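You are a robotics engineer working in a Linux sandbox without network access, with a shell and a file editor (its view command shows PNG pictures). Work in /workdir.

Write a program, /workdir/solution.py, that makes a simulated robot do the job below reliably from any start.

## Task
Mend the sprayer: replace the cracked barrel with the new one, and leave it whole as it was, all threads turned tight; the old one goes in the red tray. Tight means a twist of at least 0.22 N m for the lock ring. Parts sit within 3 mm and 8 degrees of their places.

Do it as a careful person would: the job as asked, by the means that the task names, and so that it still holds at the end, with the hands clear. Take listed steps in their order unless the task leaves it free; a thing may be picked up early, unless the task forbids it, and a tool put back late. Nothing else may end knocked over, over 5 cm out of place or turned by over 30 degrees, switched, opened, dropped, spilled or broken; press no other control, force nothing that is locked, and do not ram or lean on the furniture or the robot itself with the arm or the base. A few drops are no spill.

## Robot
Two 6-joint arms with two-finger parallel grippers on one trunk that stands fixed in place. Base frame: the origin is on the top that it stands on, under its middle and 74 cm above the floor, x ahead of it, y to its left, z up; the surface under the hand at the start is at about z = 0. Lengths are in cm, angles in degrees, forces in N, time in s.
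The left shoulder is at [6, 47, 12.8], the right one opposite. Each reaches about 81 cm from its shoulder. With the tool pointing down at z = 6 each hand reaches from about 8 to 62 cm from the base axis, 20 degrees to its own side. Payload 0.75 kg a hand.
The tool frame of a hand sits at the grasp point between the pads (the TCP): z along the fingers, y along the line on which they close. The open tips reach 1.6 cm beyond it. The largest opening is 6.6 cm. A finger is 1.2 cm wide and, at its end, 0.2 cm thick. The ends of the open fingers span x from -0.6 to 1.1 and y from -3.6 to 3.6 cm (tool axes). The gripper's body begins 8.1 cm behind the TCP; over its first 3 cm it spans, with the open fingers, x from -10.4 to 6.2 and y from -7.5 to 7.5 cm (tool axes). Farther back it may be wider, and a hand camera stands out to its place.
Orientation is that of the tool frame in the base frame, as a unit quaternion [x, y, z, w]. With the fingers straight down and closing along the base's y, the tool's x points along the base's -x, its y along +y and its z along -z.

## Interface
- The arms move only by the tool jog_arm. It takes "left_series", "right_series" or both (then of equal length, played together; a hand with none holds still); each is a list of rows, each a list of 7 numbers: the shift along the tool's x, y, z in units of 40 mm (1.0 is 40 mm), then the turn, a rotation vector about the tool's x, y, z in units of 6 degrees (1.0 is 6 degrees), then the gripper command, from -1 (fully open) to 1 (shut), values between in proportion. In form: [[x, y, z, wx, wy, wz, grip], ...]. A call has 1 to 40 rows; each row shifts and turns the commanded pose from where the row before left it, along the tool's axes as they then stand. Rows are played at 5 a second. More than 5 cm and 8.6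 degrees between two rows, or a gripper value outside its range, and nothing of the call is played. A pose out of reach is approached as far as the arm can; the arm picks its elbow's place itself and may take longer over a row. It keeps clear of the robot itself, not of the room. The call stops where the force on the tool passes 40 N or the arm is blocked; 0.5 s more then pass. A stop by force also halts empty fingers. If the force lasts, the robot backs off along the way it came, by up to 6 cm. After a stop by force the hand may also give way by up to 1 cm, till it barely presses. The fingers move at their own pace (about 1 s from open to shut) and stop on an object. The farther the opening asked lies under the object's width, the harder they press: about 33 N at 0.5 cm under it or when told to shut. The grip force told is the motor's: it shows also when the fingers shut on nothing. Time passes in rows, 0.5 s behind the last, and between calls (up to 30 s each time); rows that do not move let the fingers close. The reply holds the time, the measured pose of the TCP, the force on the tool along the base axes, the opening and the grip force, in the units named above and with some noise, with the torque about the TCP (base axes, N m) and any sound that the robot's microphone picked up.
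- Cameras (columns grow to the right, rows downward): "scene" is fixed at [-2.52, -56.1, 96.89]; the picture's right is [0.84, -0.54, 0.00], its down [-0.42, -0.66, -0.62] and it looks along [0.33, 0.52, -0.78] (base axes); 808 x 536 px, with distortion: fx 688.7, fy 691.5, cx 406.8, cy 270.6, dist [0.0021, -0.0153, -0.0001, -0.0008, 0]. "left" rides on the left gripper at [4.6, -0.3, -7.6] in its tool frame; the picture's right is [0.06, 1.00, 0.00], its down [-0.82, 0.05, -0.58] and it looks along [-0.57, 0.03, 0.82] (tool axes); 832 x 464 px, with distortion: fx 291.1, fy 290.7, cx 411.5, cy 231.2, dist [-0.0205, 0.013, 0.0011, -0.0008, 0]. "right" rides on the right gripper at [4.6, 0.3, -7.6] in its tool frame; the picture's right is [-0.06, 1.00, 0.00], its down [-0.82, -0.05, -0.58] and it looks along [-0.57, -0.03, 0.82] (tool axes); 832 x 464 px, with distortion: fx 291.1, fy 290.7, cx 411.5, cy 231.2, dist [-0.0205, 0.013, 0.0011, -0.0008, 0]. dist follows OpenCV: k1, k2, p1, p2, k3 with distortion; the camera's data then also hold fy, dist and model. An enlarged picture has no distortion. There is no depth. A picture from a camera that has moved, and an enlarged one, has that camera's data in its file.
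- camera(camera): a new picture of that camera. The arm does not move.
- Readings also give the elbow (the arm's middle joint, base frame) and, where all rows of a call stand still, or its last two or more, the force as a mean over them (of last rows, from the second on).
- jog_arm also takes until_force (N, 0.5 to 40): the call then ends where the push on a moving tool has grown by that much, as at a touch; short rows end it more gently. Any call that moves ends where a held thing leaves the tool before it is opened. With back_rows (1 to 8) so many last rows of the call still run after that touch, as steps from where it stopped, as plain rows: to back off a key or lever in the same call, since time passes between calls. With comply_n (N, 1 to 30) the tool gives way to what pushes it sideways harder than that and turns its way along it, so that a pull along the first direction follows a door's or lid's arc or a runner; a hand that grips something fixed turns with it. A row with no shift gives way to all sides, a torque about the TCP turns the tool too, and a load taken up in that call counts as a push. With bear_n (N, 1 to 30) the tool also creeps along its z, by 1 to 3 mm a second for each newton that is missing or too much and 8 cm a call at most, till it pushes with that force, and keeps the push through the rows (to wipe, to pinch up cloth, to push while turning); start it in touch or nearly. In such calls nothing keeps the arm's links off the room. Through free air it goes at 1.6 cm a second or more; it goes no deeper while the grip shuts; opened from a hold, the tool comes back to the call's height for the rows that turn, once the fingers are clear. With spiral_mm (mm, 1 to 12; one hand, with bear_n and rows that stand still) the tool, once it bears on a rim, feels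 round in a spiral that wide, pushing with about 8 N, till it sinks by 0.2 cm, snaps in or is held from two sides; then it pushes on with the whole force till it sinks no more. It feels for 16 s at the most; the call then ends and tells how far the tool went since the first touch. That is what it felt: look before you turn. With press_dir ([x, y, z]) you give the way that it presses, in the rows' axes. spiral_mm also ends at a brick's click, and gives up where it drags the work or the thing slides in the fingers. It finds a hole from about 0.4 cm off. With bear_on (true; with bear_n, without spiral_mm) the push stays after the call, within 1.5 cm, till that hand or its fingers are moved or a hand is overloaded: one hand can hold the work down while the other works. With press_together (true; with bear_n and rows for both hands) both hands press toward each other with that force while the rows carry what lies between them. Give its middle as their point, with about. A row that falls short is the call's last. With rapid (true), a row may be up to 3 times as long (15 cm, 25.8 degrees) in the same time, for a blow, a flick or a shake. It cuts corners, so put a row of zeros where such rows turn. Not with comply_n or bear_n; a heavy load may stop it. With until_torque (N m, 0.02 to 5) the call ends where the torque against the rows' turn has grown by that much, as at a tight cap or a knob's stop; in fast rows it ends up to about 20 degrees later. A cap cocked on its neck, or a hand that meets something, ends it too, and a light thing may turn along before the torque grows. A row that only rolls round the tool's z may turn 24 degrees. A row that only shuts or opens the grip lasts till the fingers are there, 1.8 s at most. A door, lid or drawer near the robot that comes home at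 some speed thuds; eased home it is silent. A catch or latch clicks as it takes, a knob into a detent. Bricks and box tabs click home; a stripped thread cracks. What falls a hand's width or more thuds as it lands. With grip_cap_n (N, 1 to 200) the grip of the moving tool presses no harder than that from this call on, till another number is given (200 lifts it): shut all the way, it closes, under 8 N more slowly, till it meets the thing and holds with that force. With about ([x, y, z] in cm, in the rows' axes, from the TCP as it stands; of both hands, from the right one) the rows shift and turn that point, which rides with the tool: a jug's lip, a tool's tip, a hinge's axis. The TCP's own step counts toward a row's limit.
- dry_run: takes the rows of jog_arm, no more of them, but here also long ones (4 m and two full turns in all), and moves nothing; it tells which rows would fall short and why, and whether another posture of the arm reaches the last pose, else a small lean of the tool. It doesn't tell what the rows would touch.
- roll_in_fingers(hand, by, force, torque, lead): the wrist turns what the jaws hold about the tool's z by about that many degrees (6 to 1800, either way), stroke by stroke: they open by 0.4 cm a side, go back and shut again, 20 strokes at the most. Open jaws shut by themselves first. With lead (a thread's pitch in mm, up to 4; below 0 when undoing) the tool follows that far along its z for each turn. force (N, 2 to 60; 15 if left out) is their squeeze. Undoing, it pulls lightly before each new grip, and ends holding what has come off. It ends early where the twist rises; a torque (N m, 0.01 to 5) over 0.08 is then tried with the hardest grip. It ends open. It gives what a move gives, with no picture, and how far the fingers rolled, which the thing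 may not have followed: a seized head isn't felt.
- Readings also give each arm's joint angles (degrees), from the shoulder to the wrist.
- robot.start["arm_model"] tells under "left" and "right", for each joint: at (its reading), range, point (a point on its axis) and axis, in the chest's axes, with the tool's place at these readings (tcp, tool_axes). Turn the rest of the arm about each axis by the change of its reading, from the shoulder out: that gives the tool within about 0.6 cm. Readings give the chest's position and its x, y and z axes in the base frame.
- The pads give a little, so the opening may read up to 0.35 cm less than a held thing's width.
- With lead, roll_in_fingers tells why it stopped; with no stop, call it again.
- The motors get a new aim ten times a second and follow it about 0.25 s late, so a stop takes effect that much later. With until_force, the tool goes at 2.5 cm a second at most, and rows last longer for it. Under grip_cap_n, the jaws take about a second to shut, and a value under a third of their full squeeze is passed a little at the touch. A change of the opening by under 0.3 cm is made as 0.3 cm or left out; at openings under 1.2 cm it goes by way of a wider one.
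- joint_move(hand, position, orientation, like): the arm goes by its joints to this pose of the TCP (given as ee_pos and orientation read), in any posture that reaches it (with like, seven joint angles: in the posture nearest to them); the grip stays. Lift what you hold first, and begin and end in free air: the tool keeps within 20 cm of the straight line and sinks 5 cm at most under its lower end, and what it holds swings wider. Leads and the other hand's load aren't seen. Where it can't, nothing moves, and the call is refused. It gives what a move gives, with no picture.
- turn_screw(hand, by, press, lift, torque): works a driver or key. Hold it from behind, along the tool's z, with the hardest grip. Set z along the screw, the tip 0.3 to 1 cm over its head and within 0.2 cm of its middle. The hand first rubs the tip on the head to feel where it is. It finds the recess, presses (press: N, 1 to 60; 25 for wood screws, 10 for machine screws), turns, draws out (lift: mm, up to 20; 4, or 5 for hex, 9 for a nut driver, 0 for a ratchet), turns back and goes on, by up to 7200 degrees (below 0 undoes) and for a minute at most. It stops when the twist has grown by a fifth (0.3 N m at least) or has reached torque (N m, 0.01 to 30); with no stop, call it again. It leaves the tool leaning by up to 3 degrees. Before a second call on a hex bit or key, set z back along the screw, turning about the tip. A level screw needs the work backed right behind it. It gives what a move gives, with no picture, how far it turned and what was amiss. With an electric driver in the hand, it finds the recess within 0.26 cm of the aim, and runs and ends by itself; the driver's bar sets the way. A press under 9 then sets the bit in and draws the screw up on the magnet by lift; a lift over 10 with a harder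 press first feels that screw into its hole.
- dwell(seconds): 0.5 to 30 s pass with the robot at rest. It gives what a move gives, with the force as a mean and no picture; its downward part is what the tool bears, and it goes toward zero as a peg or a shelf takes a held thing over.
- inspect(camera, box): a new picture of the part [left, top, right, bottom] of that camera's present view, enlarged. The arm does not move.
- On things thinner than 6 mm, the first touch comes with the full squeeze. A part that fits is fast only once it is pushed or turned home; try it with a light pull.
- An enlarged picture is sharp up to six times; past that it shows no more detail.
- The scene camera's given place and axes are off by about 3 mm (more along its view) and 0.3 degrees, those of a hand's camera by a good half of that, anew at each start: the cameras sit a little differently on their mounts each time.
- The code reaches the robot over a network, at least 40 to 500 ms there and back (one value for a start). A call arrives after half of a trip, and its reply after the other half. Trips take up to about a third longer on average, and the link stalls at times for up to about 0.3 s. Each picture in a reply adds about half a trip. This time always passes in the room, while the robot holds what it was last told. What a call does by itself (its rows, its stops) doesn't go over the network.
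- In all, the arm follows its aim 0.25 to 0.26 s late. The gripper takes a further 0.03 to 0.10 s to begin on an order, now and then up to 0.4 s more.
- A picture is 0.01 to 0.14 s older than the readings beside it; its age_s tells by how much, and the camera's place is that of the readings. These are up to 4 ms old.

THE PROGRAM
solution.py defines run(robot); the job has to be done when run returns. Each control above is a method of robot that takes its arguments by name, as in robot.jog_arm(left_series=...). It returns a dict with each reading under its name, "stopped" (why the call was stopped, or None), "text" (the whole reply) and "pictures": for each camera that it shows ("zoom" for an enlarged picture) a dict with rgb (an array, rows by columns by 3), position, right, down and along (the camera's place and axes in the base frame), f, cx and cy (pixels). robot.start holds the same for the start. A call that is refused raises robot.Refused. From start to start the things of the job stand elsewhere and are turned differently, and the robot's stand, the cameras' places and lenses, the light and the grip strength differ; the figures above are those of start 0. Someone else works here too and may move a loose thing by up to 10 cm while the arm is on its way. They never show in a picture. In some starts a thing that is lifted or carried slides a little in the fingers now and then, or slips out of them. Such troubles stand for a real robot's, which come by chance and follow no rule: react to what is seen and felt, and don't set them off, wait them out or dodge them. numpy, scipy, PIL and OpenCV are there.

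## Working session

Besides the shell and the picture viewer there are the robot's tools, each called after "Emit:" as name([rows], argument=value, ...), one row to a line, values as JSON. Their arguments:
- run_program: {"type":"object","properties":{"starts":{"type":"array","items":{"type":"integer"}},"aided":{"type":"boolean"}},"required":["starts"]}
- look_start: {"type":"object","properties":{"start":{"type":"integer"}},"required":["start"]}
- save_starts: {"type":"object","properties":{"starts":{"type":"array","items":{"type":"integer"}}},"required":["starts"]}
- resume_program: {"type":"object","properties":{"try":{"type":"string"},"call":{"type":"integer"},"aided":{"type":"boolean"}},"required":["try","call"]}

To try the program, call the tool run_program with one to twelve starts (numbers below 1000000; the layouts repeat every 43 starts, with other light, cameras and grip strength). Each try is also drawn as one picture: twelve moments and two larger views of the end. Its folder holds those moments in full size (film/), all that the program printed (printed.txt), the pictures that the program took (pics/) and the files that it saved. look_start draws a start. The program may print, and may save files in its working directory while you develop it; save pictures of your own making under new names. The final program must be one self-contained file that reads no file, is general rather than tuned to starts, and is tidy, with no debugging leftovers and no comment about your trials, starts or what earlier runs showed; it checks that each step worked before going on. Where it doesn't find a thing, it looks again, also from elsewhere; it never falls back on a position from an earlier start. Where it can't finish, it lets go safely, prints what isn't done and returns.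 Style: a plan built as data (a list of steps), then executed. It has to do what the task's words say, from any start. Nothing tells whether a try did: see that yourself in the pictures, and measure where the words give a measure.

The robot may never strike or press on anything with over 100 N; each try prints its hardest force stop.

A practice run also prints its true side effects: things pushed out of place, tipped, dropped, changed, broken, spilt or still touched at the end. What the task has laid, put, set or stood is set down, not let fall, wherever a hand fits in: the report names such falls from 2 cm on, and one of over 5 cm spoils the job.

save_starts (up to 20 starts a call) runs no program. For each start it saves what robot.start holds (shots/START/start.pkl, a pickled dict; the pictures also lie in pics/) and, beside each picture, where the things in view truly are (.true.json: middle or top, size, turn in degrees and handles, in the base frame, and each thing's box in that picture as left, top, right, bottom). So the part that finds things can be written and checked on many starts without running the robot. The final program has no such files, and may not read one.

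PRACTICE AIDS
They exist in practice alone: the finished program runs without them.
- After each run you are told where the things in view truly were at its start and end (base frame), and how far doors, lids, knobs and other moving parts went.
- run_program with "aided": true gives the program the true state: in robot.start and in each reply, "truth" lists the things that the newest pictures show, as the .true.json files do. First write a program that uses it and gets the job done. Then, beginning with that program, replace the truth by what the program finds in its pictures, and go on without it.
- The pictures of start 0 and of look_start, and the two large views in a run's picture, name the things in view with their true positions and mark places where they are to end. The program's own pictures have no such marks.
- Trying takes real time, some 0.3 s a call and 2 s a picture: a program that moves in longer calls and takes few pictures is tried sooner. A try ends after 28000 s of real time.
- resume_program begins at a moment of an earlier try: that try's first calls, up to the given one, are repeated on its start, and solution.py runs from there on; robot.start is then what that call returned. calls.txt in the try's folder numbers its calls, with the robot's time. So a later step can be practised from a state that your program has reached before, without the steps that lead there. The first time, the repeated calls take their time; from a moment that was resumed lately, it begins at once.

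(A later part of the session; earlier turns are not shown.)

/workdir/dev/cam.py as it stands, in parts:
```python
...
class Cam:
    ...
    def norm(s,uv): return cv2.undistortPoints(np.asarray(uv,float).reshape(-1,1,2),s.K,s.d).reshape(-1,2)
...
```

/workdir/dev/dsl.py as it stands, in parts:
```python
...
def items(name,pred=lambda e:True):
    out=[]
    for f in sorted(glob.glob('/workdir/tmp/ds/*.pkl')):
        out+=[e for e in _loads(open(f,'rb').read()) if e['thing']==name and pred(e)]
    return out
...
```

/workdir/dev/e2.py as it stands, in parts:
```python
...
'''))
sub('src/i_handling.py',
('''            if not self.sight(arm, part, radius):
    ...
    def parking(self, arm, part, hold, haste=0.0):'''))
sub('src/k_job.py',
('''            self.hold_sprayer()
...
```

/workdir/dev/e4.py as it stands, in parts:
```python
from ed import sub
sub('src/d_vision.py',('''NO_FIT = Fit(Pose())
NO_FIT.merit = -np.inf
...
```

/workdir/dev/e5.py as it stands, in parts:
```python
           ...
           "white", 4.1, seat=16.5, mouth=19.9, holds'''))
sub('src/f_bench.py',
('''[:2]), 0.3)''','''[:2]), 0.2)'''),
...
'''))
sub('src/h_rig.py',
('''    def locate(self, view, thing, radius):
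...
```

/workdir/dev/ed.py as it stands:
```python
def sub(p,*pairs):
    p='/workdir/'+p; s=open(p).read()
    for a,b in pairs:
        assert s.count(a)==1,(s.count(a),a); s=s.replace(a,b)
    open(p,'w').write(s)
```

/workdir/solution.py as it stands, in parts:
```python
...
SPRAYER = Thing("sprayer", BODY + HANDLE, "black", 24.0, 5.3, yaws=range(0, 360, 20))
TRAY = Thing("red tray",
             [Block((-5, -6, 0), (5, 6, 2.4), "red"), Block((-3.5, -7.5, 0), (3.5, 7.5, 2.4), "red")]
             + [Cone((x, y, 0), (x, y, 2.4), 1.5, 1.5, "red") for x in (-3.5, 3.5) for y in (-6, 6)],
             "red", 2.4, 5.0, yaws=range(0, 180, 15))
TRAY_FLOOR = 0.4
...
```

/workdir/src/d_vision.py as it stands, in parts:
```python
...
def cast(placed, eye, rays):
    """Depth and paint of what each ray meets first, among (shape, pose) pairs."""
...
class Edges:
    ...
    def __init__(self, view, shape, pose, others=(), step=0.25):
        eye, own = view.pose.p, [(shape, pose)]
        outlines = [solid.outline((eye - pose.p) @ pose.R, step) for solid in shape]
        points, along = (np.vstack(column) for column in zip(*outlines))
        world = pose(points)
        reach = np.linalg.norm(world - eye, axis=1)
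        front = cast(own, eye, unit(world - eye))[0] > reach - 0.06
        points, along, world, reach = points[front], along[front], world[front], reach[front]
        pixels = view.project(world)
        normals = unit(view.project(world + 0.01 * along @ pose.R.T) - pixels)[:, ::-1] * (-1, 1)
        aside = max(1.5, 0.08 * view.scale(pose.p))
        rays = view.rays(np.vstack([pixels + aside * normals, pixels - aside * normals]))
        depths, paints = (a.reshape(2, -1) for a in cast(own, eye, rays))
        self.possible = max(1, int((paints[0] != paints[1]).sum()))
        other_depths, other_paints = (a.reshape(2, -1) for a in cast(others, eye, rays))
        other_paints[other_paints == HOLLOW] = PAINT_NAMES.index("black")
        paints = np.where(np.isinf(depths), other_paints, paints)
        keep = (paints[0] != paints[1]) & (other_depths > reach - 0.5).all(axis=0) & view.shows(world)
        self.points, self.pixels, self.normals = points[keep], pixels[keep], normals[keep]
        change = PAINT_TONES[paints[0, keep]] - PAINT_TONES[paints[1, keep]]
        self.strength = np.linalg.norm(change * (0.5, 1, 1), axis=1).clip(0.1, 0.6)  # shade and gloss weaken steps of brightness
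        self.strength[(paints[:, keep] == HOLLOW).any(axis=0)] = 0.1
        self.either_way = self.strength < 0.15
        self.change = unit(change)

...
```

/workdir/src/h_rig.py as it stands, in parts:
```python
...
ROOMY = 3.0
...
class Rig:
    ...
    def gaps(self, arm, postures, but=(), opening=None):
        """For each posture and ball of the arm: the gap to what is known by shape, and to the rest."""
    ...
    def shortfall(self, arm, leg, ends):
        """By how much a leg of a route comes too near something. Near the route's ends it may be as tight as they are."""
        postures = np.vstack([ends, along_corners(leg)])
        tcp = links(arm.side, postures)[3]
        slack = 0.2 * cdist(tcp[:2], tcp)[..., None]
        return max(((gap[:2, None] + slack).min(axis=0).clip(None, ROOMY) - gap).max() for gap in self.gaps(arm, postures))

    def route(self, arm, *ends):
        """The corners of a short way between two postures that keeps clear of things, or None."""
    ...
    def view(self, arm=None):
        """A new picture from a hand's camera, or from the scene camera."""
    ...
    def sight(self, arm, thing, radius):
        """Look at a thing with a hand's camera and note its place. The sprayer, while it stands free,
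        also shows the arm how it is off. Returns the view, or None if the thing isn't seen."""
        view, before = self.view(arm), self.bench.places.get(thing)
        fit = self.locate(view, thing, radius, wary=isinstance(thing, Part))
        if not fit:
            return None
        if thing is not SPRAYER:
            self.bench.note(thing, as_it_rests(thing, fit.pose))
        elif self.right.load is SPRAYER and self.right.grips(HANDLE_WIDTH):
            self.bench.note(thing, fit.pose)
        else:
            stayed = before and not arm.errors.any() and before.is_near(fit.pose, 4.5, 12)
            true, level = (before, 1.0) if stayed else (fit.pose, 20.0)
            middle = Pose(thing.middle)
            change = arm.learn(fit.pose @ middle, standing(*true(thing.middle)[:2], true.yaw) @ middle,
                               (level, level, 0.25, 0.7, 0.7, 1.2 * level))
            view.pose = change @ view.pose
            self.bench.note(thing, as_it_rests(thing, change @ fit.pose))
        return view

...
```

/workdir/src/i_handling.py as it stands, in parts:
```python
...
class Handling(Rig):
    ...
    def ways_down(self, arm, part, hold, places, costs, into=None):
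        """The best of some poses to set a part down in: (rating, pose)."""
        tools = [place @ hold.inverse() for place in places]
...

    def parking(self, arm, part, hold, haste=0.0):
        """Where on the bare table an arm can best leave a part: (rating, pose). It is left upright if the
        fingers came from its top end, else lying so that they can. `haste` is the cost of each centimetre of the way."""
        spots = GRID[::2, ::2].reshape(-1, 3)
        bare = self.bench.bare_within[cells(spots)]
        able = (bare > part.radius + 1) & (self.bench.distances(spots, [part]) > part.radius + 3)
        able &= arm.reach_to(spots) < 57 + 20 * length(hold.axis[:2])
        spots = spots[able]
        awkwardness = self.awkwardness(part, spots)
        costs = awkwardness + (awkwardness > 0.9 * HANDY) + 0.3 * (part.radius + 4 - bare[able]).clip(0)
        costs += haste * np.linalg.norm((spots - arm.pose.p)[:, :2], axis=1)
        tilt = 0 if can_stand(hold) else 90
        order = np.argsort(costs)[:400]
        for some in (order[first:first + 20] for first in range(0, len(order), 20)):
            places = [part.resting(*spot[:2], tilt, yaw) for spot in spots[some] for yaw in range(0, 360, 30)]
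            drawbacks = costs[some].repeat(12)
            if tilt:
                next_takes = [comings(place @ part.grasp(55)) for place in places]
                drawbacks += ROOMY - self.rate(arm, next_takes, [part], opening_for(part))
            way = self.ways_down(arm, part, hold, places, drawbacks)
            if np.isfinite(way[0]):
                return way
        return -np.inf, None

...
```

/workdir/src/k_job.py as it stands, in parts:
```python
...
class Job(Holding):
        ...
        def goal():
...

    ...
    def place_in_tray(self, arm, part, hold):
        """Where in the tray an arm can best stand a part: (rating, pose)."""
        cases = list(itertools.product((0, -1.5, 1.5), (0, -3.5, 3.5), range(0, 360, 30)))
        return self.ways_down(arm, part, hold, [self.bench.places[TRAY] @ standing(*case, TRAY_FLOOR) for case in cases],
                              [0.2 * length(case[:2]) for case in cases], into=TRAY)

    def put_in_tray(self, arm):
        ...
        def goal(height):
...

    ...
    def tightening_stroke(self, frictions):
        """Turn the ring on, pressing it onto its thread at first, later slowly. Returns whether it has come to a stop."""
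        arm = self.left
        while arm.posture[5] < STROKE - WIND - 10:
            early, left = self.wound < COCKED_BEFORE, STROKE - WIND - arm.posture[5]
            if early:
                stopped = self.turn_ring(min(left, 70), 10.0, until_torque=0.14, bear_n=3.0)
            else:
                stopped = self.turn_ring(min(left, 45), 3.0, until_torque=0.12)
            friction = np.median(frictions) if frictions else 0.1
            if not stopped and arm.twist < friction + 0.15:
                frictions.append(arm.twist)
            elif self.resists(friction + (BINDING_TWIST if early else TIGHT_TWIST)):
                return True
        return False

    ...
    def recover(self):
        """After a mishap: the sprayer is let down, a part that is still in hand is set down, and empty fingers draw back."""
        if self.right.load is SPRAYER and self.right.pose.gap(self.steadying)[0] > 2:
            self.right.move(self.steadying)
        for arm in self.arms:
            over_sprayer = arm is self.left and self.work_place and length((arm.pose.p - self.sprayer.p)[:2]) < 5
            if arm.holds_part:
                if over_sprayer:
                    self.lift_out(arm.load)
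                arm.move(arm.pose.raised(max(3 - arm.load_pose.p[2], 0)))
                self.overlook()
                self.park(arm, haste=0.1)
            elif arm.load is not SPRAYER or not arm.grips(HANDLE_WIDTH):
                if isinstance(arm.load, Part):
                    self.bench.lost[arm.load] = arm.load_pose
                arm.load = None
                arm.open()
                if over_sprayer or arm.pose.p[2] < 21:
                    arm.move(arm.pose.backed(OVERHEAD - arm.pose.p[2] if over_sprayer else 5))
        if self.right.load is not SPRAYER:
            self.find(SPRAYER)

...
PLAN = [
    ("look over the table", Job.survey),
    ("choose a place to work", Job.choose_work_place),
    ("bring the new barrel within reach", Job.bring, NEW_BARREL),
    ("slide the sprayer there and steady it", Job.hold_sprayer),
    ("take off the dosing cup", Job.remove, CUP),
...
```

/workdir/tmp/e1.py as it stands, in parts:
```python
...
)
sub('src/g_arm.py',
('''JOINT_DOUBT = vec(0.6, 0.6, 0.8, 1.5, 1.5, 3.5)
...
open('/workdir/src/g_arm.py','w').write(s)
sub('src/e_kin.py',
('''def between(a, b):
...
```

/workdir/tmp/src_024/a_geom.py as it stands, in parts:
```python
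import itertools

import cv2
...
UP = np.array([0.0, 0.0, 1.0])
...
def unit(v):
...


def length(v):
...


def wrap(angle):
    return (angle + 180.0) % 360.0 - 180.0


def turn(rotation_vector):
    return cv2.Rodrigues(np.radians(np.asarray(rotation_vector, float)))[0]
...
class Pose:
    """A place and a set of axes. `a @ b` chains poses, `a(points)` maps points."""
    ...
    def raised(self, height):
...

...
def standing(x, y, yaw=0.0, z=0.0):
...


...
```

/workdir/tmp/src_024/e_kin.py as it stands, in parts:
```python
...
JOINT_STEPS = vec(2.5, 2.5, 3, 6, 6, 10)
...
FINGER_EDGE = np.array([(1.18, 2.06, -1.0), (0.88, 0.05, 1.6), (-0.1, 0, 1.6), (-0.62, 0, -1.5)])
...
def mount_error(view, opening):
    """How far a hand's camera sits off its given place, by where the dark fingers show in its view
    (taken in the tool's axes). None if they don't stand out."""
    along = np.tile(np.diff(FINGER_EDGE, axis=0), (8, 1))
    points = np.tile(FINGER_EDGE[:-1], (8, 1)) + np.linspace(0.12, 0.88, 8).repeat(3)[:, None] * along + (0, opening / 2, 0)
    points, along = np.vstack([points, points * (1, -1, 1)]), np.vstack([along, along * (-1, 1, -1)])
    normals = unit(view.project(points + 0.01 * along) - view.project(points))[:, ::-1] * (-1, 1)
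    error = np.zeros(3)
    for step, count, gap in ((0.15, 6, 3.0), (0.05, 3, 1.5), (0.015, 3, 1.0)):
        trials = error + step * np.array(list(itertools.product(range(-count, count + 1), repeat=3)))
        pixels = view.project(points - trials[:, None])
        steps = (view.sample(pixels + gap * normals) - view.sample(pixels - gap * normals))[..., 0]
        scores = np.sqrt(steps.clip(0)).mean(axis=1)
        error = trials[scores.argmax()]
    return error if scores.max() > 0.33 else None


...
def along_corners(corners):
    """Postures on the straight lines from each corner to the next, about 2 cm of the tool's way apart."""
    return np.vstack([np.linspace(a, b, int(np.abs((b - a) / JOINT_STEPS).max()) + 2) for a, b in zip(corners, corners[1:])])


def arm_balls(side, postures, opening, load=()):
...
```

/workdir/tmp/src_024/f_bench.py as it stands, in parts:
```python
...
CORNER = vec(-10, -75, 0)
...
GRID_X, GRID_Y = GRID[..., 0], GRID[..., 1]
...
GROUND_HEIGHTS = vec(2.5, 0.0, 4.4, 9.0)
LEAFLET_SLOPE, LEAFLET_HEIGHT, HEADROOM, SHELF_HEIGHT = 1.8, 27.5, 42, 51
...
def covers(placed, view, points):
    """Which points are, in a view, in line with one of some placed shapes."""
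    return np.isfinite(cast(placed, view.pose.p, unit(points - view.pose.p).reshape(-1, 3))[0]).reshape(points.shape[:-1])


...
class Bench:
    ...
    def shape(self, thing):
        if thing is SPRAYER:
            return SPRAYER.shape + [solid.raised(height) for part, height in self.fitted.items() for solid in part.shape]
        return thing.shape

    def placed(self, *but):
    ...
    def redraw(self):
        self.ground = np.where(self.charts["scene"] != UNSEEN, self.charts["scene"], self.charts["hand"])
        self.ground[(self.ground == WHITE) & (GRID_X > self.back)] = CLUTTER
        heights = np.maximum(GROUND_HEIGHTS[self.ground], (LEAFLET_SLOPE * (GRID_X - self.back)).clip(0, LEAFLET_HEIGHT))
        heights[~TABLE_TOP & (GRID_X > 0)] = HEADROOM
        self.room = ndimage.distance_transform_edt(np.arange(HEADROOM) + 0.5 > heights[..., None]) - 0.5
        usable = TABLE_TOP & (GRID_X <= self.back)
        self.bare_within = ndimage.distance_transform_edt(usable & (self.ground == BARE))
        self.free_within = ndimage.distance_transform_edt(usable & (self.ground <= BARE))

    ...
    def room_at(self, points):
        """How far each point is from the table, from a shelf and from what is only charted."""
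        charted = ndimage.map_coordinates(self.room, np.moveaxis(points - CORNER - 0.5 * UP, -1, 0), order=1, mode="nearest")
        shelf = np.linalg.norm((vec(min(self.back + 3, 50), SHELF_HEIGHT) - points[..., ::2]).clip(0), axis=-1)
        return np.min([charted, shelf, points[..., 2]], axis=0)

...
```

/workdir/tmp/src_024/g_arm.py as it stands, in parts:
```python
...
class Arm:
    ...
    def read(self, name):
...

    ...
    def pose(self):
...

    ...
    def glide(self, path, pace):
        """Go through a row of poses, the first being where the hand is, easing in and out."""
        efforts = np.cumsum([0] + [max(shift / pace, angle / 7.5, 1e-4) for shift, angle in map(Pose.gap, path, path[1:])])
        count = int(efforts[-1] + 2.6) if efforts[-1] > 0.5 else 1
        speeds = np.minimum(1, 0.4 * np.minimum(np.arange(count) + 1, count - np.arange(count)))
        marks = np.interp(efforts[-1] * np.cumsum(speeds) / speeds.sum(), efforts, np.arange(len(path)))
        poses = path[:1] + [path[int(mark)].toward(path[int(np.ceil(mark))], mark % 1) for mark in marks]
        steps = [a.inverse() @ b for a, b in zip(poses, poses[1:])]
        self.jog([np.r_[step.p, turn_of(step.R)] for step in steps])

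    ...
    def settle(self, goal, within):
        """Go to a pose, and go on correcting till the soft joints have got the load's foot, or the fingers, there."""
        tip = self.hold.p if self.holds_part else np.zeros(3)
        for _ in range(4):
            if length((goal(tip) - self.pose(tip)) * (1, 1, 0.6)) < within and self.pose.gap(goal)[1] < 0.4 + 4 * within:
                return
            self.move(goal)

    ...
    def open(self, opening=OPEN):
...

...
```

```bash
cd /workdir/dev; cp -r ../src ../tmp/src_025; python3 - <<'E'
from ed import sub
sub('src/a_geom.py',("import itertools\n",'''"""Replace the cracked barrel of a hand sprayer's pump.

Things are found by drawing their outlines onto the cameras' pictures. The right hand slides the sprayer
to where the left can work on it from above, and steadies it by the handle. The left hand takes the pump
apart, stands the old barrel in the red tray and puts the pump together with the new one. PLAN, at the
end, lists the steps.
"""

import itertools
'''))
sub('src/d_vision.py',("""        self.strength = np.linalg.norm(change * (0.5, 1, 1), axis=1).clip(0.1, 0.6)  # shade and gloss weaken steps of brightness
""","""        # Shade and gloss weaken steps of brightness.
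        self.strength = np.linalg.norm(change * (0.5, 1, 1), axis=1).clip(0.1, 0.6)
"""))
sub('src/e_kin.py',("""    points = np.tile(FINGER_EDGE[:-1], (8, 1)) + np.linspace(0.12, 0.88, 8).repeat(3)[:, None] * along + (0, opening / 2, 0)
""","""    shares = np.linspace(0.12, 0.88, 8).repeat(3)[:, None]
    points = np.tile(FINGER_EDGE[:-1], (8, 1)) + shares * along + (0, opening / 2, 0)
"""),("""    return np.vstack([np.linspace(a, b, int(np.abs((b - a) / JOINT_STEPS).max()) + 2) for a, b in zip(corners, corners[1:])])
""","""    return np.vstack([np.linspace(a, b, int(np.abs((b - a) / JOINT_STEPS).max()) + 2)
                      for a, b in zip(corners, corners[1:])])
"""))
sub('src/f_bench.py',("""    return np.isfinite(cast(placed, view.pose.p, unit(points - view.pose.p).reshape(-1, 3))[0]).reshape(points.shape[:-1])
""","""    depths = cast(placed, view.pose.p, unit(points - view.pose.p).reshape(-1, 3))[0]
    return np.isfinite(depths).reshape(points.shape[:-1])
"""),("""        if thing is SPRAYER:
            return SPRAYER.shape + [solid.raised(height) for part, height in self.fitted.items() for solid in part.shape]
        return thing.shape
""","""        if thing is not SPRAYER:
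            return thing.shape
        return SPRAYER.shape + [solid.raised(height) for part, height in self.fitted.items() for solid in part.shape]
"""),("""        heights = np.maximum(GROUND_HEIGHTS[self.ground], (LEAFLET_SLOPE * (GRID_X - self.back)).clip(0, LEAFLET_HEIGHT))
""","""        leaflets = (LEAFLET_SLOPE * (GRID_X - self.back)).clip(0, LEAFLET_HEIGHT)
        heights = np.maximum(GROUND_HEIGHTS[self.ground], leaflets)
"""),("""        charted = ndimage.map_coordinates(self.room, np.moveaxis(points - CORNER - 0.5 * UP, -1, 0), order=1, mode="nearest")
""","""        indices = np.moveaxis(points - CORNER - 0.5 * UP, -1, 0)
        charted = ndimage.map_coordinates(self.room, indices, order=1, mode="nearest")
"""))
sub('src/g_arm.py',("""        efforts = np.cumsum([0] + [max(shift / pace, angle / 7.5, 1e-4) for shift, angle in map(Pose.gap, path, path[1:])])
""","""        gaps = map(Pose.gap, path, path[1:])
        efforts = np.cumsum([0] + [max(shift / pace, angle / 7.5, 1e-4) for shift, angle in gaps])
"""),("""            if length((goal(tip) - self.pose(tip)) * (1, 1, 0.6)) < within and self.pose.gap(goal)[1] < 0.4 + 4 * within:
""","""            miss = length((goal(tip) - self.pose(tip)) * (1, 1, 0.6))
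            if miss < within and self.pose.gap(goal)[1] < 0.4 + 4 * within:
"""))
sub('src/h_rig.py',('''        """By how much a leg of a route comes too near something. Near the route's ends it may be as tight as they are."""
''','''        """By how much a leg of a route comes too near something.
        Near the route's ends it may be as tight as they are."""
'''),("""        return max(((gap[:2, None] + slack).min(axis=0).clip(None, ROOMY) - gap).max() for gap in self.gaps(arm, postures))
""","""        return max(((gap[:2, None] + slack).min(axis=0).clip(None, ROOMY) - gap).max()
                   for gap in self.gaps(arm, postures))
"""))
sub('src/i_handling.py',('''It is left upright if the
        fingers came from its top end, else lying so that they can. `haste` is the cost of each centimetre of the way."""''','''It is left upright if the
        fingers came from its top end, else lying so that they can. `haste` is the cost of a centimetre's way."""'''))
sub('src/k_job.py',("""        return self.ways_down(arm, part, hold, [self.bench.places[TRAY] @ standing(*case, TRAY_FLOOR) for case in cases],
                              [0.2 * length(case[:2]) for case in cases], into=TRAY)
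""","""        places = [self.bench.places[TRAY] @ standing(*case, TRAY_FLOOR) for case in cases]
        return self.ways_down(arm, part, hold, places, [0.2 * length(case[:2]) for case in cases], into=TRAY)
"""),('''        """Turn the ring on, pressing it onto its thread at first, later slowly. Returns whether it has come to a stop."""
''','''        """Turn the ring on, pressing it onto its thread at first, later slowly.
        Returns whether it has come to a stop."""
'''),('''        """After a mishap: the sprayer is let down, a part that is still in hand is set down, and empty fingers draw back."""
''','''        """After a mishap: let the sprayer down, set down a part that is still in hand, draw empty fingers back."""
'''))
E
awk 'length>120 {print FILENAME": "FNR": "length}' ../src/*.py; python3 build.py final; python3 -m pyflakes ../solution.py 2>&1 | head; python3 - <<'E'
import re,ast,collections
s=open('/workdir/solution.py').read(); t=ast.parse(s)
names=set()
for n in ast.walk(t):
    if isinstance(n,(ast.FunctionDef,ast.ClassDef)): names.add(n.name)
    if isinstance(n,ast.Name) and isinstance(n.ctx,ast.Store): names.add(n.id)
    if isinstance(n,ast.Attribute) and isinstance(n.ctx,ast.Store): names.add(n.attr)
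c=collections.Counter(re.findall(r'\w+',s)); print([n for n in names if c[n]<2])
E
python3 build.py
```

```text
1977 lines
python3.13: No module named pyflakes
['__matmul__', '__bool__', 'wrap', '__len__', '__call__']
2107 lines
```

```bash
cd /workdir/dev; python3 - <<'E'
from ed import sub
sub('src/a_geom.py',('''def wrap(angle):
    return (angle + 180.0) % 360.0 - 180.0


''',''))
E
echo "def wrap(a): return (a+180.)%360.-180." >> load.py; python3 build.py
```

```text
2103 lines
```

Emit:
run_program(starts=[87,88,91,92,94,96,98,101,103,104,89,97], aided=true)

```text
start 87: the program ran to its end; ended at 769 s after 432 calls; force stops 0; side effects: none; picture: runs/027_start87/film.png
truly, at the start (base frame, cm): hand sprayer middle [25.2, 6.7, 7.9], turned -67.0 degrees; barrel middle [23.5, -9.2, 5.3], turned 162.0 degrees; dosing cup middle [25.2, 6.8, 18.5], turned -67.0 degrees; lock ring middle [25.2, 6.8, 15.9], turned -67.0 degrees; scrap top [31.3, 32.6, 0.4], turned -97.0 degrees; trap bucket middle [34.4, -40.0, 4.3], turned -90.0 degrees; red tray middle [31.3, 32.6, 1.2], turned -97.0 degrees; lure basket middle [28.9, -57.5, 2.2], turned -90.0 degrees; trap funnel middle [27.9, -25.0, 2.2], turned -90.0 degrees; leaflet middle [58.5, 15.3, 13.3], turned -99.0 degrees; leaflet middle [61.5, -40.0, 13.3], turned -90.0 degrees; trap roof middle [43.4, -25.0, 0.9], turned -90.0 degrees
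truly, at the end (base frame, cm): hand sprayer middle [25.1, 5.6, 7.9], turned -67.0 degrees; dosing cup middle [25.0, 5.7, 18.5], turned -68.0 degrees; lock ring middle [25.0, 5.7, 15.9], turned -68.0 degrees; cracked barrel middle [31.5, 32.7, 5.7], turned -49.0 degrees; scrap top [31.3, 32.6, 0.4], turned -97.0 degrees; trap bucket middle [34.4, -40.0, 4.3], turned -90.0 degrees; lure basket middle [28.9, -57.5, 2.2], turned -90.0 degrees; red tray middle [31.3, 32.6, 1.2], turned -97.0 degrees; trap funnel middle [27.9, -25.0, 2.2], turned -90.0 degrees; leaflet middle [61.5, -40.0, 13.3], turned -90.0 degrees; trap roof middle [43.4, -25.0, 0.9], turned -90.0 degrees
put the cracked barrel in the red tray: the left arm was stopped: stopped in row 4 (left hand): the held thing left the tool; the commanded pose is now the measured one
put the cracked barrel in the red tray: the left arm was stopped: stopped in row 4 (left hand): the held thing left the tool; the commanded pose is now the measured one
put the cracked barrel in the red tray: the left arm was stopped: stopped in row 3 (left hand): the held thing left the tool; the commanded pose is now the measured one
put the cracked barrel in the red tray: the left arm was stopped: stopped in row 5 (left hand): the held thing left the tool; the commanded pose is now the measured one

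start 88: the program ran to its end; ended at 544 s after 314 calls; force stops 0; side effects: none; picture: runs/027_start88/film.png
truly, at the start (base frame, cm): hand sprayer middle [43.6, -7.6, 7.9], turned -82.0 degrees; barrel middle [30.2, -14.0, 5.8], turned -79.0 degrees; dosing cup middle [43.5, -7.5, 18.5], turned -82.0 degrees; lock ring middle [43.5, -7.5, 15.9], turned -82.0 degrees; scrap top [23.0, 8.6, 0.4], turned 1.0 degrees; trap funnel middle [27.9, -35.0, 2.2], turned -90.0 degrees; trap roof middle [43.4, -35.0, 0.9], turned -90.0 degrees; trap bucket middle [34.4, -50.0, 4.3], turned -90.0 degrees; red tray middle [23.0, 8.6, 1.2], turned 1.0 degrees
truly, at the end (base frame, cm): hand sprayer middle [42.9, -7.4, 7.9], turned -83.0 degrees; dosing cup middle [42.9, -7.3, 18.5], turned -54.0 degrees; lock ring middle [42.9, -7.3, 15.9], turned -93.0 degrees; cracked barrel middle [23.2, 8.5, 5.7], turned -104.0 degrees; scrap top [23.0, 8.6, 0.4], turned 1.0 degrees; trap bucket middle [34.4, -50.0, 4.3], turned -90.0 degrees; trap funnel middle [27.9, -35.0, 2.2], turned -90.0 degrees; lure basket middle [28.9, -67.5, 2.2], turned -90.0 degrees; trap roof middle [43.4, -35.0, 0.9], turned -90.0 degrees; leaflet middle [61.5, -50.0, 13.3], turned -90.0 degrees

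start 91: the program ran to its end; ended at 588 s after 304 calls; force stops 0; side effects: none; picture: runs/027_start91/film.png
truly, at the start (base frame, cm): hand sprayer middle [31.3, 7.9, 7.9], turned -83.0 degrees; barrel middle [18.1, -6.4, 1.8], turned -87.0 degrees; dosing cup middle [31.3, 8.0, 18.5], turned -83.0 degrees; lock ring middle [31.3, 8.0, 15.9], turned -83.0 degrees; scrap top [32.6, 30.6, 0.4], turned -64.0 degrees; trap bucket middle [29.4, -40.0, 4.3], turned -90.0 degrees; red tray middle [32.6, 30.6, 1.2], turned -64.0 degrees; lure basket middle [23.9, -57.5, 2.2], turned -90.0 degrees; leaflet middle [54.6, 21.3, 13.3], turned -85.0 degrees; leaflet middle [56.5, -40.0, 13.3], turned -90.0 degrees; trap funnel middle [22.9, -25.0, 2.2], turned -90.0 degrees; trap roof middle [38.4, -25.0, 0.9], turned -90.0 degrees
truly, at the end (base frame, cm): hand sprayer middle [31.6, 7.5, 7.9], turned -84.0 degrees; dosing cup middle [31.5, 7.6, 18.5], turned -84.0 degrees; lock ring middle [31.6, 7.6, 15.9], turned -117.0 degrees; cracked barrel middle [32.6, 30.5, 5.7], turned -48.0 degrees; scrap top [32.6, 30.6, 0.4], turned -64.0 degrees; trap bucket middle [29.4, -40.0, 4.3], turned -90.0 degrees; lure basket middle [23.9, -57.5, 2.2], turned -90.0 degrees; red tray middle [32.6, 30.6, 1.2], turned -64.0 degrees; leaflet middle [56.5, -40.0, 13.3], turned -90.0 degrees; trap funnel middle [22.9, -25.0, 2.2], turned -90.0 degrees; trap roof middle [38.4, -25.0, 0.9], turned -90.0 degrees; leaflet middle [54.6, 21.3, 13.3], turned -85.0 degrees

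start 92: the program ran to its end; ended at 568 s after 314 calls; force stops 0; side effects: none; picture: runs/027_start92/film.png
truly, at the start (base frame, cm): hand sprayer middle [22.9, -5.7, 7.9], turned -87.0 degrees; barrel middle [33.7, 0.7, 5.3], turned -129.0 degrees; dosing cup middle [22.9, -5.6, 18.5], turned -87.0 degrees; lock ring middle [22.9, -5.6, 15.9], turned -87.0 degrees; scrap top [28.5, 15.5, 0.4], turned -103.0 degrees; red tray middle [28.5, 15.5, 1.2], turned -103.0 degrees; trap funnel middle [27.9, -40.0, 2.2], turned -90.0 degrees; leaflet middle [60.0, -7.8, 13.3], turned -90.0 degrees; trap roof middle [43.4, -40.0, 0.9], turned -90.0 degrees
truly, at the end (base frame, cm): hand sprayer middle [24.2, -4.9, 7.9], turned -88.0 degrees; dosing cup middle [24.3, -4.8, 18.5], turned -87.0 degrees; lock ring middle [24.2, -4.8, 15.9], turned -90.0 degrees; cracked barrel middle [28.5, 15.4, 5.7], turned -57.0 degrees; scrap top [28.5, 15.5, 0.4], turned -103.0 degrees; trap bucket middle [34.4, -55.0, 4.3], turned -90.0 degrees; trap funnel middle [27.9, -40.0, 2.2], turned -90.0 degrees; trap roof middle [43.4, -40.0, 0.9], turned -90.0 degrees; lure basket middle [28.9, -72.5, 2.2], turned -90.0 degrees; leaflet middle [61.5, -55.0, 13.3], turned -90.0 degrees

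start 94: the program ran to its end; ended at 536 s after 305 calls; force stops 0; side effects: none; picture: runs/027_start94/film.png
truly, at the start (base frame, cm): hand sprayer middle [26.1, 1.4, 7.9], turned -85.0 degrees; barrel middle [8.2, -7.9, 5.3], turned -165.0 degrees; dosing cup middle [26.1, 1.5, 18.5], turned -85.0 degrees; lock ring middle [26.1, 1.5, 15.9], turned -85.0 degrees; scrap top [16.1, 27.7, 0.4], turned -114.0 degrees; leaflet middle [46.2, 0.0, 13.3], turned -88.0 degrees; red tray middle [16.1, 27.7, 1.2], turned -114.0 degrees; trap funnel middle [17.9, -30.0, 2.2], turned -90.0 degrees; trap roof middle [33.4, -30.0, 0.9], turned -90.0 degrees
truly, at the end (base frame, cm): hand sprayer middle [26.5, 2.0, 7.9], turned -85.0 degrees; dosing cup middle [26.5, 2.1, 18.5], turned -84.0 degrees; lock ring middle [26.5, 2.1, 15.9], turned -80.0 degrees; cracked barrel middle [16.5, 27.5, 5.7], turned -67.0 degrees; scrap top [16.1, 27.7, 0.4], turned -114.0 degrees; trap bucket middle [24.4, -45.0, 4.3], turned -90.0 degrees; leaflet middle [51.5, -45.0, 13.3], turned -90.0 degrees; lure basket middle [18.9, -62.5, 2.2], turned -90.0 degrees; trap funnel middle [17.9, -30.0, 2.2], turned -90.0 degrees; trap roof middle [33.4, -30.0, 0.9], turned -90.0 degrees; red tray middle [16.1, 27.7, 1.2], turned -114.0 degrees

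start 96: the program ran to its end; ended at 625 s after 310 calls; force stops 0; side effects: none; picture: runs/027_start96/film.png
truly, at the start (base frame, cm): hand sprayer middle [23.4, 1.4, 7.9], turned -65.0 degrees; barrel middle [44.1, 9.7, 5.3], turned 7.0 degrees; dosing cup middle [23.3, 1.5, 18.5], turned -65.0 degrees; lock ring middle [23.3, 1.5, 15.9], turned -65.0 degrees; scrap top [32.0, 25.3, 0.4], turned -95.0 degrees; trap bucket middle [34.4, -45.0, 4.3], turned -90.0 degrees; red tray middle [32.0, 25.3, 1.2], turned -95.0 degrees; lure basket middle [28.9, -62.5, 2.2], turned -90.0 degrees; trap funnel middle [27.9, -30.0, 2.2], turned -90.0 degrees; leaflet middle [60.2, 8.9, 13.3], turned -90.0 degrees; trap roof middle [43.4, -30.0, 0.9], turned -90.0 degrees; leaflet middle [61.5, -45.0, 13.3], turned -90.0 degrees
truly, at the end (base frame, cm): hand sprayer middle [23.5, 2.0, 7.9], turned -66.0 degrees; dosing cup middle [23.5, 2.1, 18.5], turned -66.0 degrees; lock ring middle [23.5, 2.1, 15.9], turned -89.0 degrees; cracked barrel middle [32.0, 25.2, 5.7], turned -19.0 degrees; scrap top [32.0, 25.3, 0.4], turned -95.0 degrees; trap bucket middle [34.4, -45.0, 4.3], turned -90.0 degrees; lure basket middle [28.9, -62.5, 2.2], turned -90.0 degrees; trap funnel middle [27.9, -30.0, 2.2], turned -90.0 degrees; trap roof middle [43.4, -30.0, 0.9], turned -90.0 degrees; red tray middle [32.0, 25.3, 1.2], turned -95.0 degrees; leaflet middle [61.5, -45.0, 13.3], turned -90.0 degrees

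start 98: the program ran to its end; ended at 630 s after 306 calls; force stops 0; side effects: none; picture: runs/027_start98/film.png
truly, at the start (base frame, cm): hand sprayer middle [30.2, -7.4, 7.9], turned -149.0 degrees; barrel middle [37.1, -21.5, 5.3], turned -96.0 degrees; dosing cup middle [30.3, -7.3, 18.5], turned -149.0 degrees; lock ring middle [30.3, -7.3, 15.9], turned -149.0 degrees; scrap top [28.0, 12.0, 0.4], turned -98.0 degrees; leaflet middle [58.6, -13.1, 13.3], turned -90.0 degrees; trap funnel middle [27.9, -45.0, 2.2], turned -90.0 degrees; trap roof middle [43.4, -45.0, 0.9], turned -90.0 degrees; red tray middle [28.0, 12.0, 1.2], turned -98.0 degrees; leaflet middle [62.5, 46.0, 69.3], turned -90.0 degrees
truly, at the end (base frame, cm): hand sprayer middle [29.1, -7.0, 7.9], turned -148.0 degrees; dosing cup middle [29.2, -6.9, 18.5], turned -148.0 degrees; lock ring middle [29.3, -6.9, 15.9], turned -174.0 degrees; cracked barrel middle [24.8, 14.9, 5.7], turned -112.0 degrees; scrap top [28.2, 13.2, 0.4], turned -102.0 degrees; trap funnel middle [27.9, -45.0, 2.2], turned -90.0 degrees; trap bucket middle [34.4, -60.0, 4.3], turned -90.0 degrees; trap roof middle [43.4, -45.0, 0.9], turned -90.0 degrees; leaflet middle [61.5, -60.0, 13.3], turned -90.0 degrees; lure basket middle [28.9, -77.5, 2.2], turned -90.0 degrees

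start 101: the program ran to its end; ended at 572 s after 308 calls; force stops 0; side effects: none; picture: runs/027_start101/film.png
truly, at the start (base frame, cm): hand sprayer middle [17.6, -1.2, 7.9], turned -19.0 degrees; barrel middle [8.0, -15.1, 5.3], turned 177.0 degrees; dosing cup middle [17.5, -1.2, 18.5], turned -19.0 degrees; lock ring middle [17.5, -1.2, 15.9], turned -19.0 degrees; scrap top [24.8, 22.2, 0.4], turned -73.0 degrees; trap bucket middle [24.4, -50.0, 4.3], turned -90.0 degrees; leaflet middle [48.1, 10.9, 13.3], turned -93.0 degrees; leaflet middle [51.5, -50.0, 13.3], turned -90.0 degrees; red tray middle [24.8, 22.2, 1.2], turned -73.0 degrees; trap roof middle [33.4, -35.0, 0.9], turned -90.0 degrees; trap funnel middle [17.9, -35.0, 2.2], turned -90.0 degrees
truly, at the end (base frame, cm): hand sprayer middle [19.2, -1.0, 7.9], turned -20.0 degrees; dosing cup middle [19.0, -1.0, 18.5], turned -22.0 degrees; lock ring middle [19.1, -1.0, 15.9], turned -54.0 degrees; cracked barrel middle [24.9, 22.0, 5.7], turned 33.0 degrees; scrap top [24.8, 22.2, 0.4], turned -73.0 degrees; trap bucket middle [24.4, -50.0, 4.3], turned -90.0 degrees; leaflet middle [51.5, -50.0, 13.3], turned -90.0 degrees; trap funnel middle [17.9, -35.0, 2.2], turned -90.0 degrees; trap roof middle [33.4, -35.0, 0.9], turned -90.0 degrees; lure basket middle [18.9, -67.5, 2.2], turned -90.0 degrees; red tray middle [24.8, 22.2, 1.2], turned -73.0 degrees

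start 103: the program ran to its end; ended at 605 s after 328 calls; force stops 0; side effects: none; picture: runs/027_start103/film.png
truly, at the start (base frame, cm): hand sprayer middle [24.2, -0.4, 7.9], turned -119.0 degrees; barrel middle [28.2, -27.3, 2.0], turned -180.0 degrees; dosing cup middle [24.3, -0.3, 18.5], turned -119.0 degrees; lock ring middle [24.3, -0.3, 15.9], turned -119.0 degrees; scrap top [13.6, 22.7, 0.4], turned -58.0 degrees; trap bucket middle [24.4, -50.0, 4.3], turned -90.0 degrees; leaflet middle [51.5, -50.0, 13.3], turned -90.0 degrees; leaflet middle [50.7, 7.3, 13.3], turned -91.0 degrees; trap roof middle [33.4, -35.0, 0.9], turned -90.0 degrees; trap funnel middle [17.9, -35.0, 2.2], turned -90.0 degrees; red tray middle [13.6, 22.7, 1.2], turned -58.0 degrees
truly, at the end (base frame, cm): hand sprayer middle [23.2, 0.0, 7.9], turned -116.0 degrees; dosing cup middle [23.3, 0.0, 18.5], turned -118.0 degrees; lock ring middle [23.3, 0.1, 15.9], turned 121.0 degrees; cracked barrel middle [13.8, 22.6, 5.7], turned -103.0 degrees; scrap top [13.6, 22.7, 0.4], turned -58.0 degrees; trap bucket middle [24.4, -50.0, 4.3], turned -90.0 degrees; leaflet middle [51.5, -50.0, 13.3], turned -90.0 degrees; trap funnel middle [17.9, -35.0, 2.2], turned -90.0 degrees; trap roof middle [33.4, -35.0, 0.9], turned -90.0 degrees; red tray middle [13.6, 22.7, 1.2], turned -58.0 degrees

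start 104: the program ran to its end; ended at 639 s after 346 calls; force stops 0; side effects: none; picture: runs/027_start104/film.png
truly, at the start (base frame, cm): hand sprayer middle [30.2, -5.1, 7.9], turned -98.0 degrees; barrel middle [35.1, -21.7, 5.3], turned -139.0 degrees; dosing cup middle [30.2, -5.0, 18.5], turned -98.0 degrees; lock ring middle [30.2, -5.0, 15.9], turned -98.0 degrees; scrap top [20.3, 15.9, 0.4], turned -81.0 degrees; trap funnel middle [22.9, -35.0, 2.2], turned -90.0 degrees; leaflet middle [53.2, 2.2, 13.3], turned -85.0 degrees; trap roof middle [38.4, -35.0, 0.9], turned -90.0 degrees; red tray middle [20.3, 15.9, 1.2], turned -81.0 degrees
truly, at the end (base frame, cm): hand sprayer middle [29.1, -5.2, 7.9], turned -96.0 degrees; dosing cup middle [29.1, -5.0, 18.5], turned -96.0 degrees; lock ring middle [29.1, -5.0, 15.9], turned -118.0 degrees; cracked barrel middle [20.4, 15.9, 5.7], turned -36.0 degrees; scrap top [20.3, 15.9, 0.4], turned -81.0 degrees; trap bucket middle [29.4, -50.0, 4.3], turned -90.0 degrees; trap funnel middle [22.9, -35.0, 2.2], turned -90.0 degrees; trap roof middle [38.4, -35.0, 0.9], turned -90.0 degrees; leaflet middle [56.5, -50.0, 13.3], turned -90.0 degrees; lure basket middle [23.9, -67.5, 2.2], turned -90.0 degrees; red tray middle [20.3, 15.9, 1.2], turned -81.0 degrees

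start 89: the program ran to its end; ended at 576 s after 313 calls; force stops 0; side effects: none; picture: runs/027_start89/film.png
truly, at the start (base frame, cm): hand sprayer middle [34.5, -6.0, 7.9], turned -83.0 degrees; barrel middle [20.7, -16.7, 5.3], turned -68.0 degrees; dosing cup middle [34.5, -5.8, 18.5], turned -83.0 degrees; lock ring middle [34.5, -5.8, 15.9], turned -83.0 degrees; scrap top [32.7, 18.5, 0.4], turned -116.0 degrees; red tray middle [32.7, 18.5, 1.2], turned -116.0 degrees; trap funnel middle [27.9, -40.0, 2.2], turned -90.0 degrees; leaflet middle [58.8, -8.2, 13.3], turned -82.0 degrees; trap roof middle [43.4, -40.0, 0.9], turned -90.0 degrees
truly, at the end (base frame, cm): hand sprayer middle [34.7, -5.9, 7.9], turned -83.0 degrees; dosing cup middle [34.7, -5.8, 18.5], turned -83.0 degrees; lock ring middle [34.7, -5.8, 15.9], turned -113.0 degrees; cracked barrel middle [32.7, 18.6, 5.7], turned -70.0 degrees; scrap top [32.7, 18.5, 0.4], turned -116.0 degrees; trap bucket middle [34.4, -55.0, 4.3], turned -90.0 degrees; trap funnel middle [27.9, -40.0, 2.2], turned -90.0 degrees; trap roof middle [43.4, -40.0, 0.9], turned -90.0 degrees; lure basket middle [28.9, -72.5, 2.2], turned -90.0 degrees; leaflet middle [61.5, -55.0, 13.3], turned -90.0 degrees; red tray middle [32.7, 18.5, 1.2], turned -116.0 degrees

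start 97: the program ran to its end; ended at 618 s after 320 calls; force stops 0; side effects: none; picture: runs/027_start97/film.png
truly, at the start (base frame, cm): hand sprayer middle [20.2, -18.5, 7.9], turned -77.0 degrees; barrel middle [26.1, -34.0, 5.3], turned 24.0 degrees; dosing cup middle [20.2, -18.3, 18.5], turned -77.0 degrees; lock ring middle [20.2, -18.3, 15.9], turned -77.0 degrees; scrap top [32.6, 5.6, 0.4], turned -84.0 degrees; trap funnel middle [22.9, -45.0, 2.2], turned -90.0 degrees; trap roof middle [38.4, -45.0, 0.9], turned -90.0 degrees; trap bucket middle [29.4, -60.0, 4.3], turned -90.0 degrees; leaflet middle [56.5, -60.0, 13.3], turned -90.0 degrees; leaflet middle [57.5, 46.0, 69.3], turned -90.0 degrees; leaflet middle [52.9, -10.5, 13.3], turned -88.0 degrees
truly, at the end (base frame, cm): hand sprayer middle [20.5, -18.6, 7.9], turned -78.0 degrees; dosing cup middle [20.5, -18.3, 18.5], turned -78.0 degrees; lock ring middle [20.5, -18.4, 15.9], turned -78.0 degrees; cracked barrel middle [32.8, 5.7, 5.7], turned -68.0 degrees; scrap top [32.6, 5.6, 0.4], turned -84.0 degrees; trap funnel middle [22.9, -45.0, 2.2], turned -90.0 degrees; trap bucket middle [29.4, -60.0, 4.3], turned -90.0 degrees; trap roof middle [38.4, -45.0, 0.9], turned -90.0 degrees; leaflet middle [56.5, -60.0, 13.3], turned -90.0 degrees; leaflet middle [57.5, 46.0, 69.3], turned -90.0 degrees; lure basket middle [23.9, -77.5, 2.2], turned -90.0 degrees
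```

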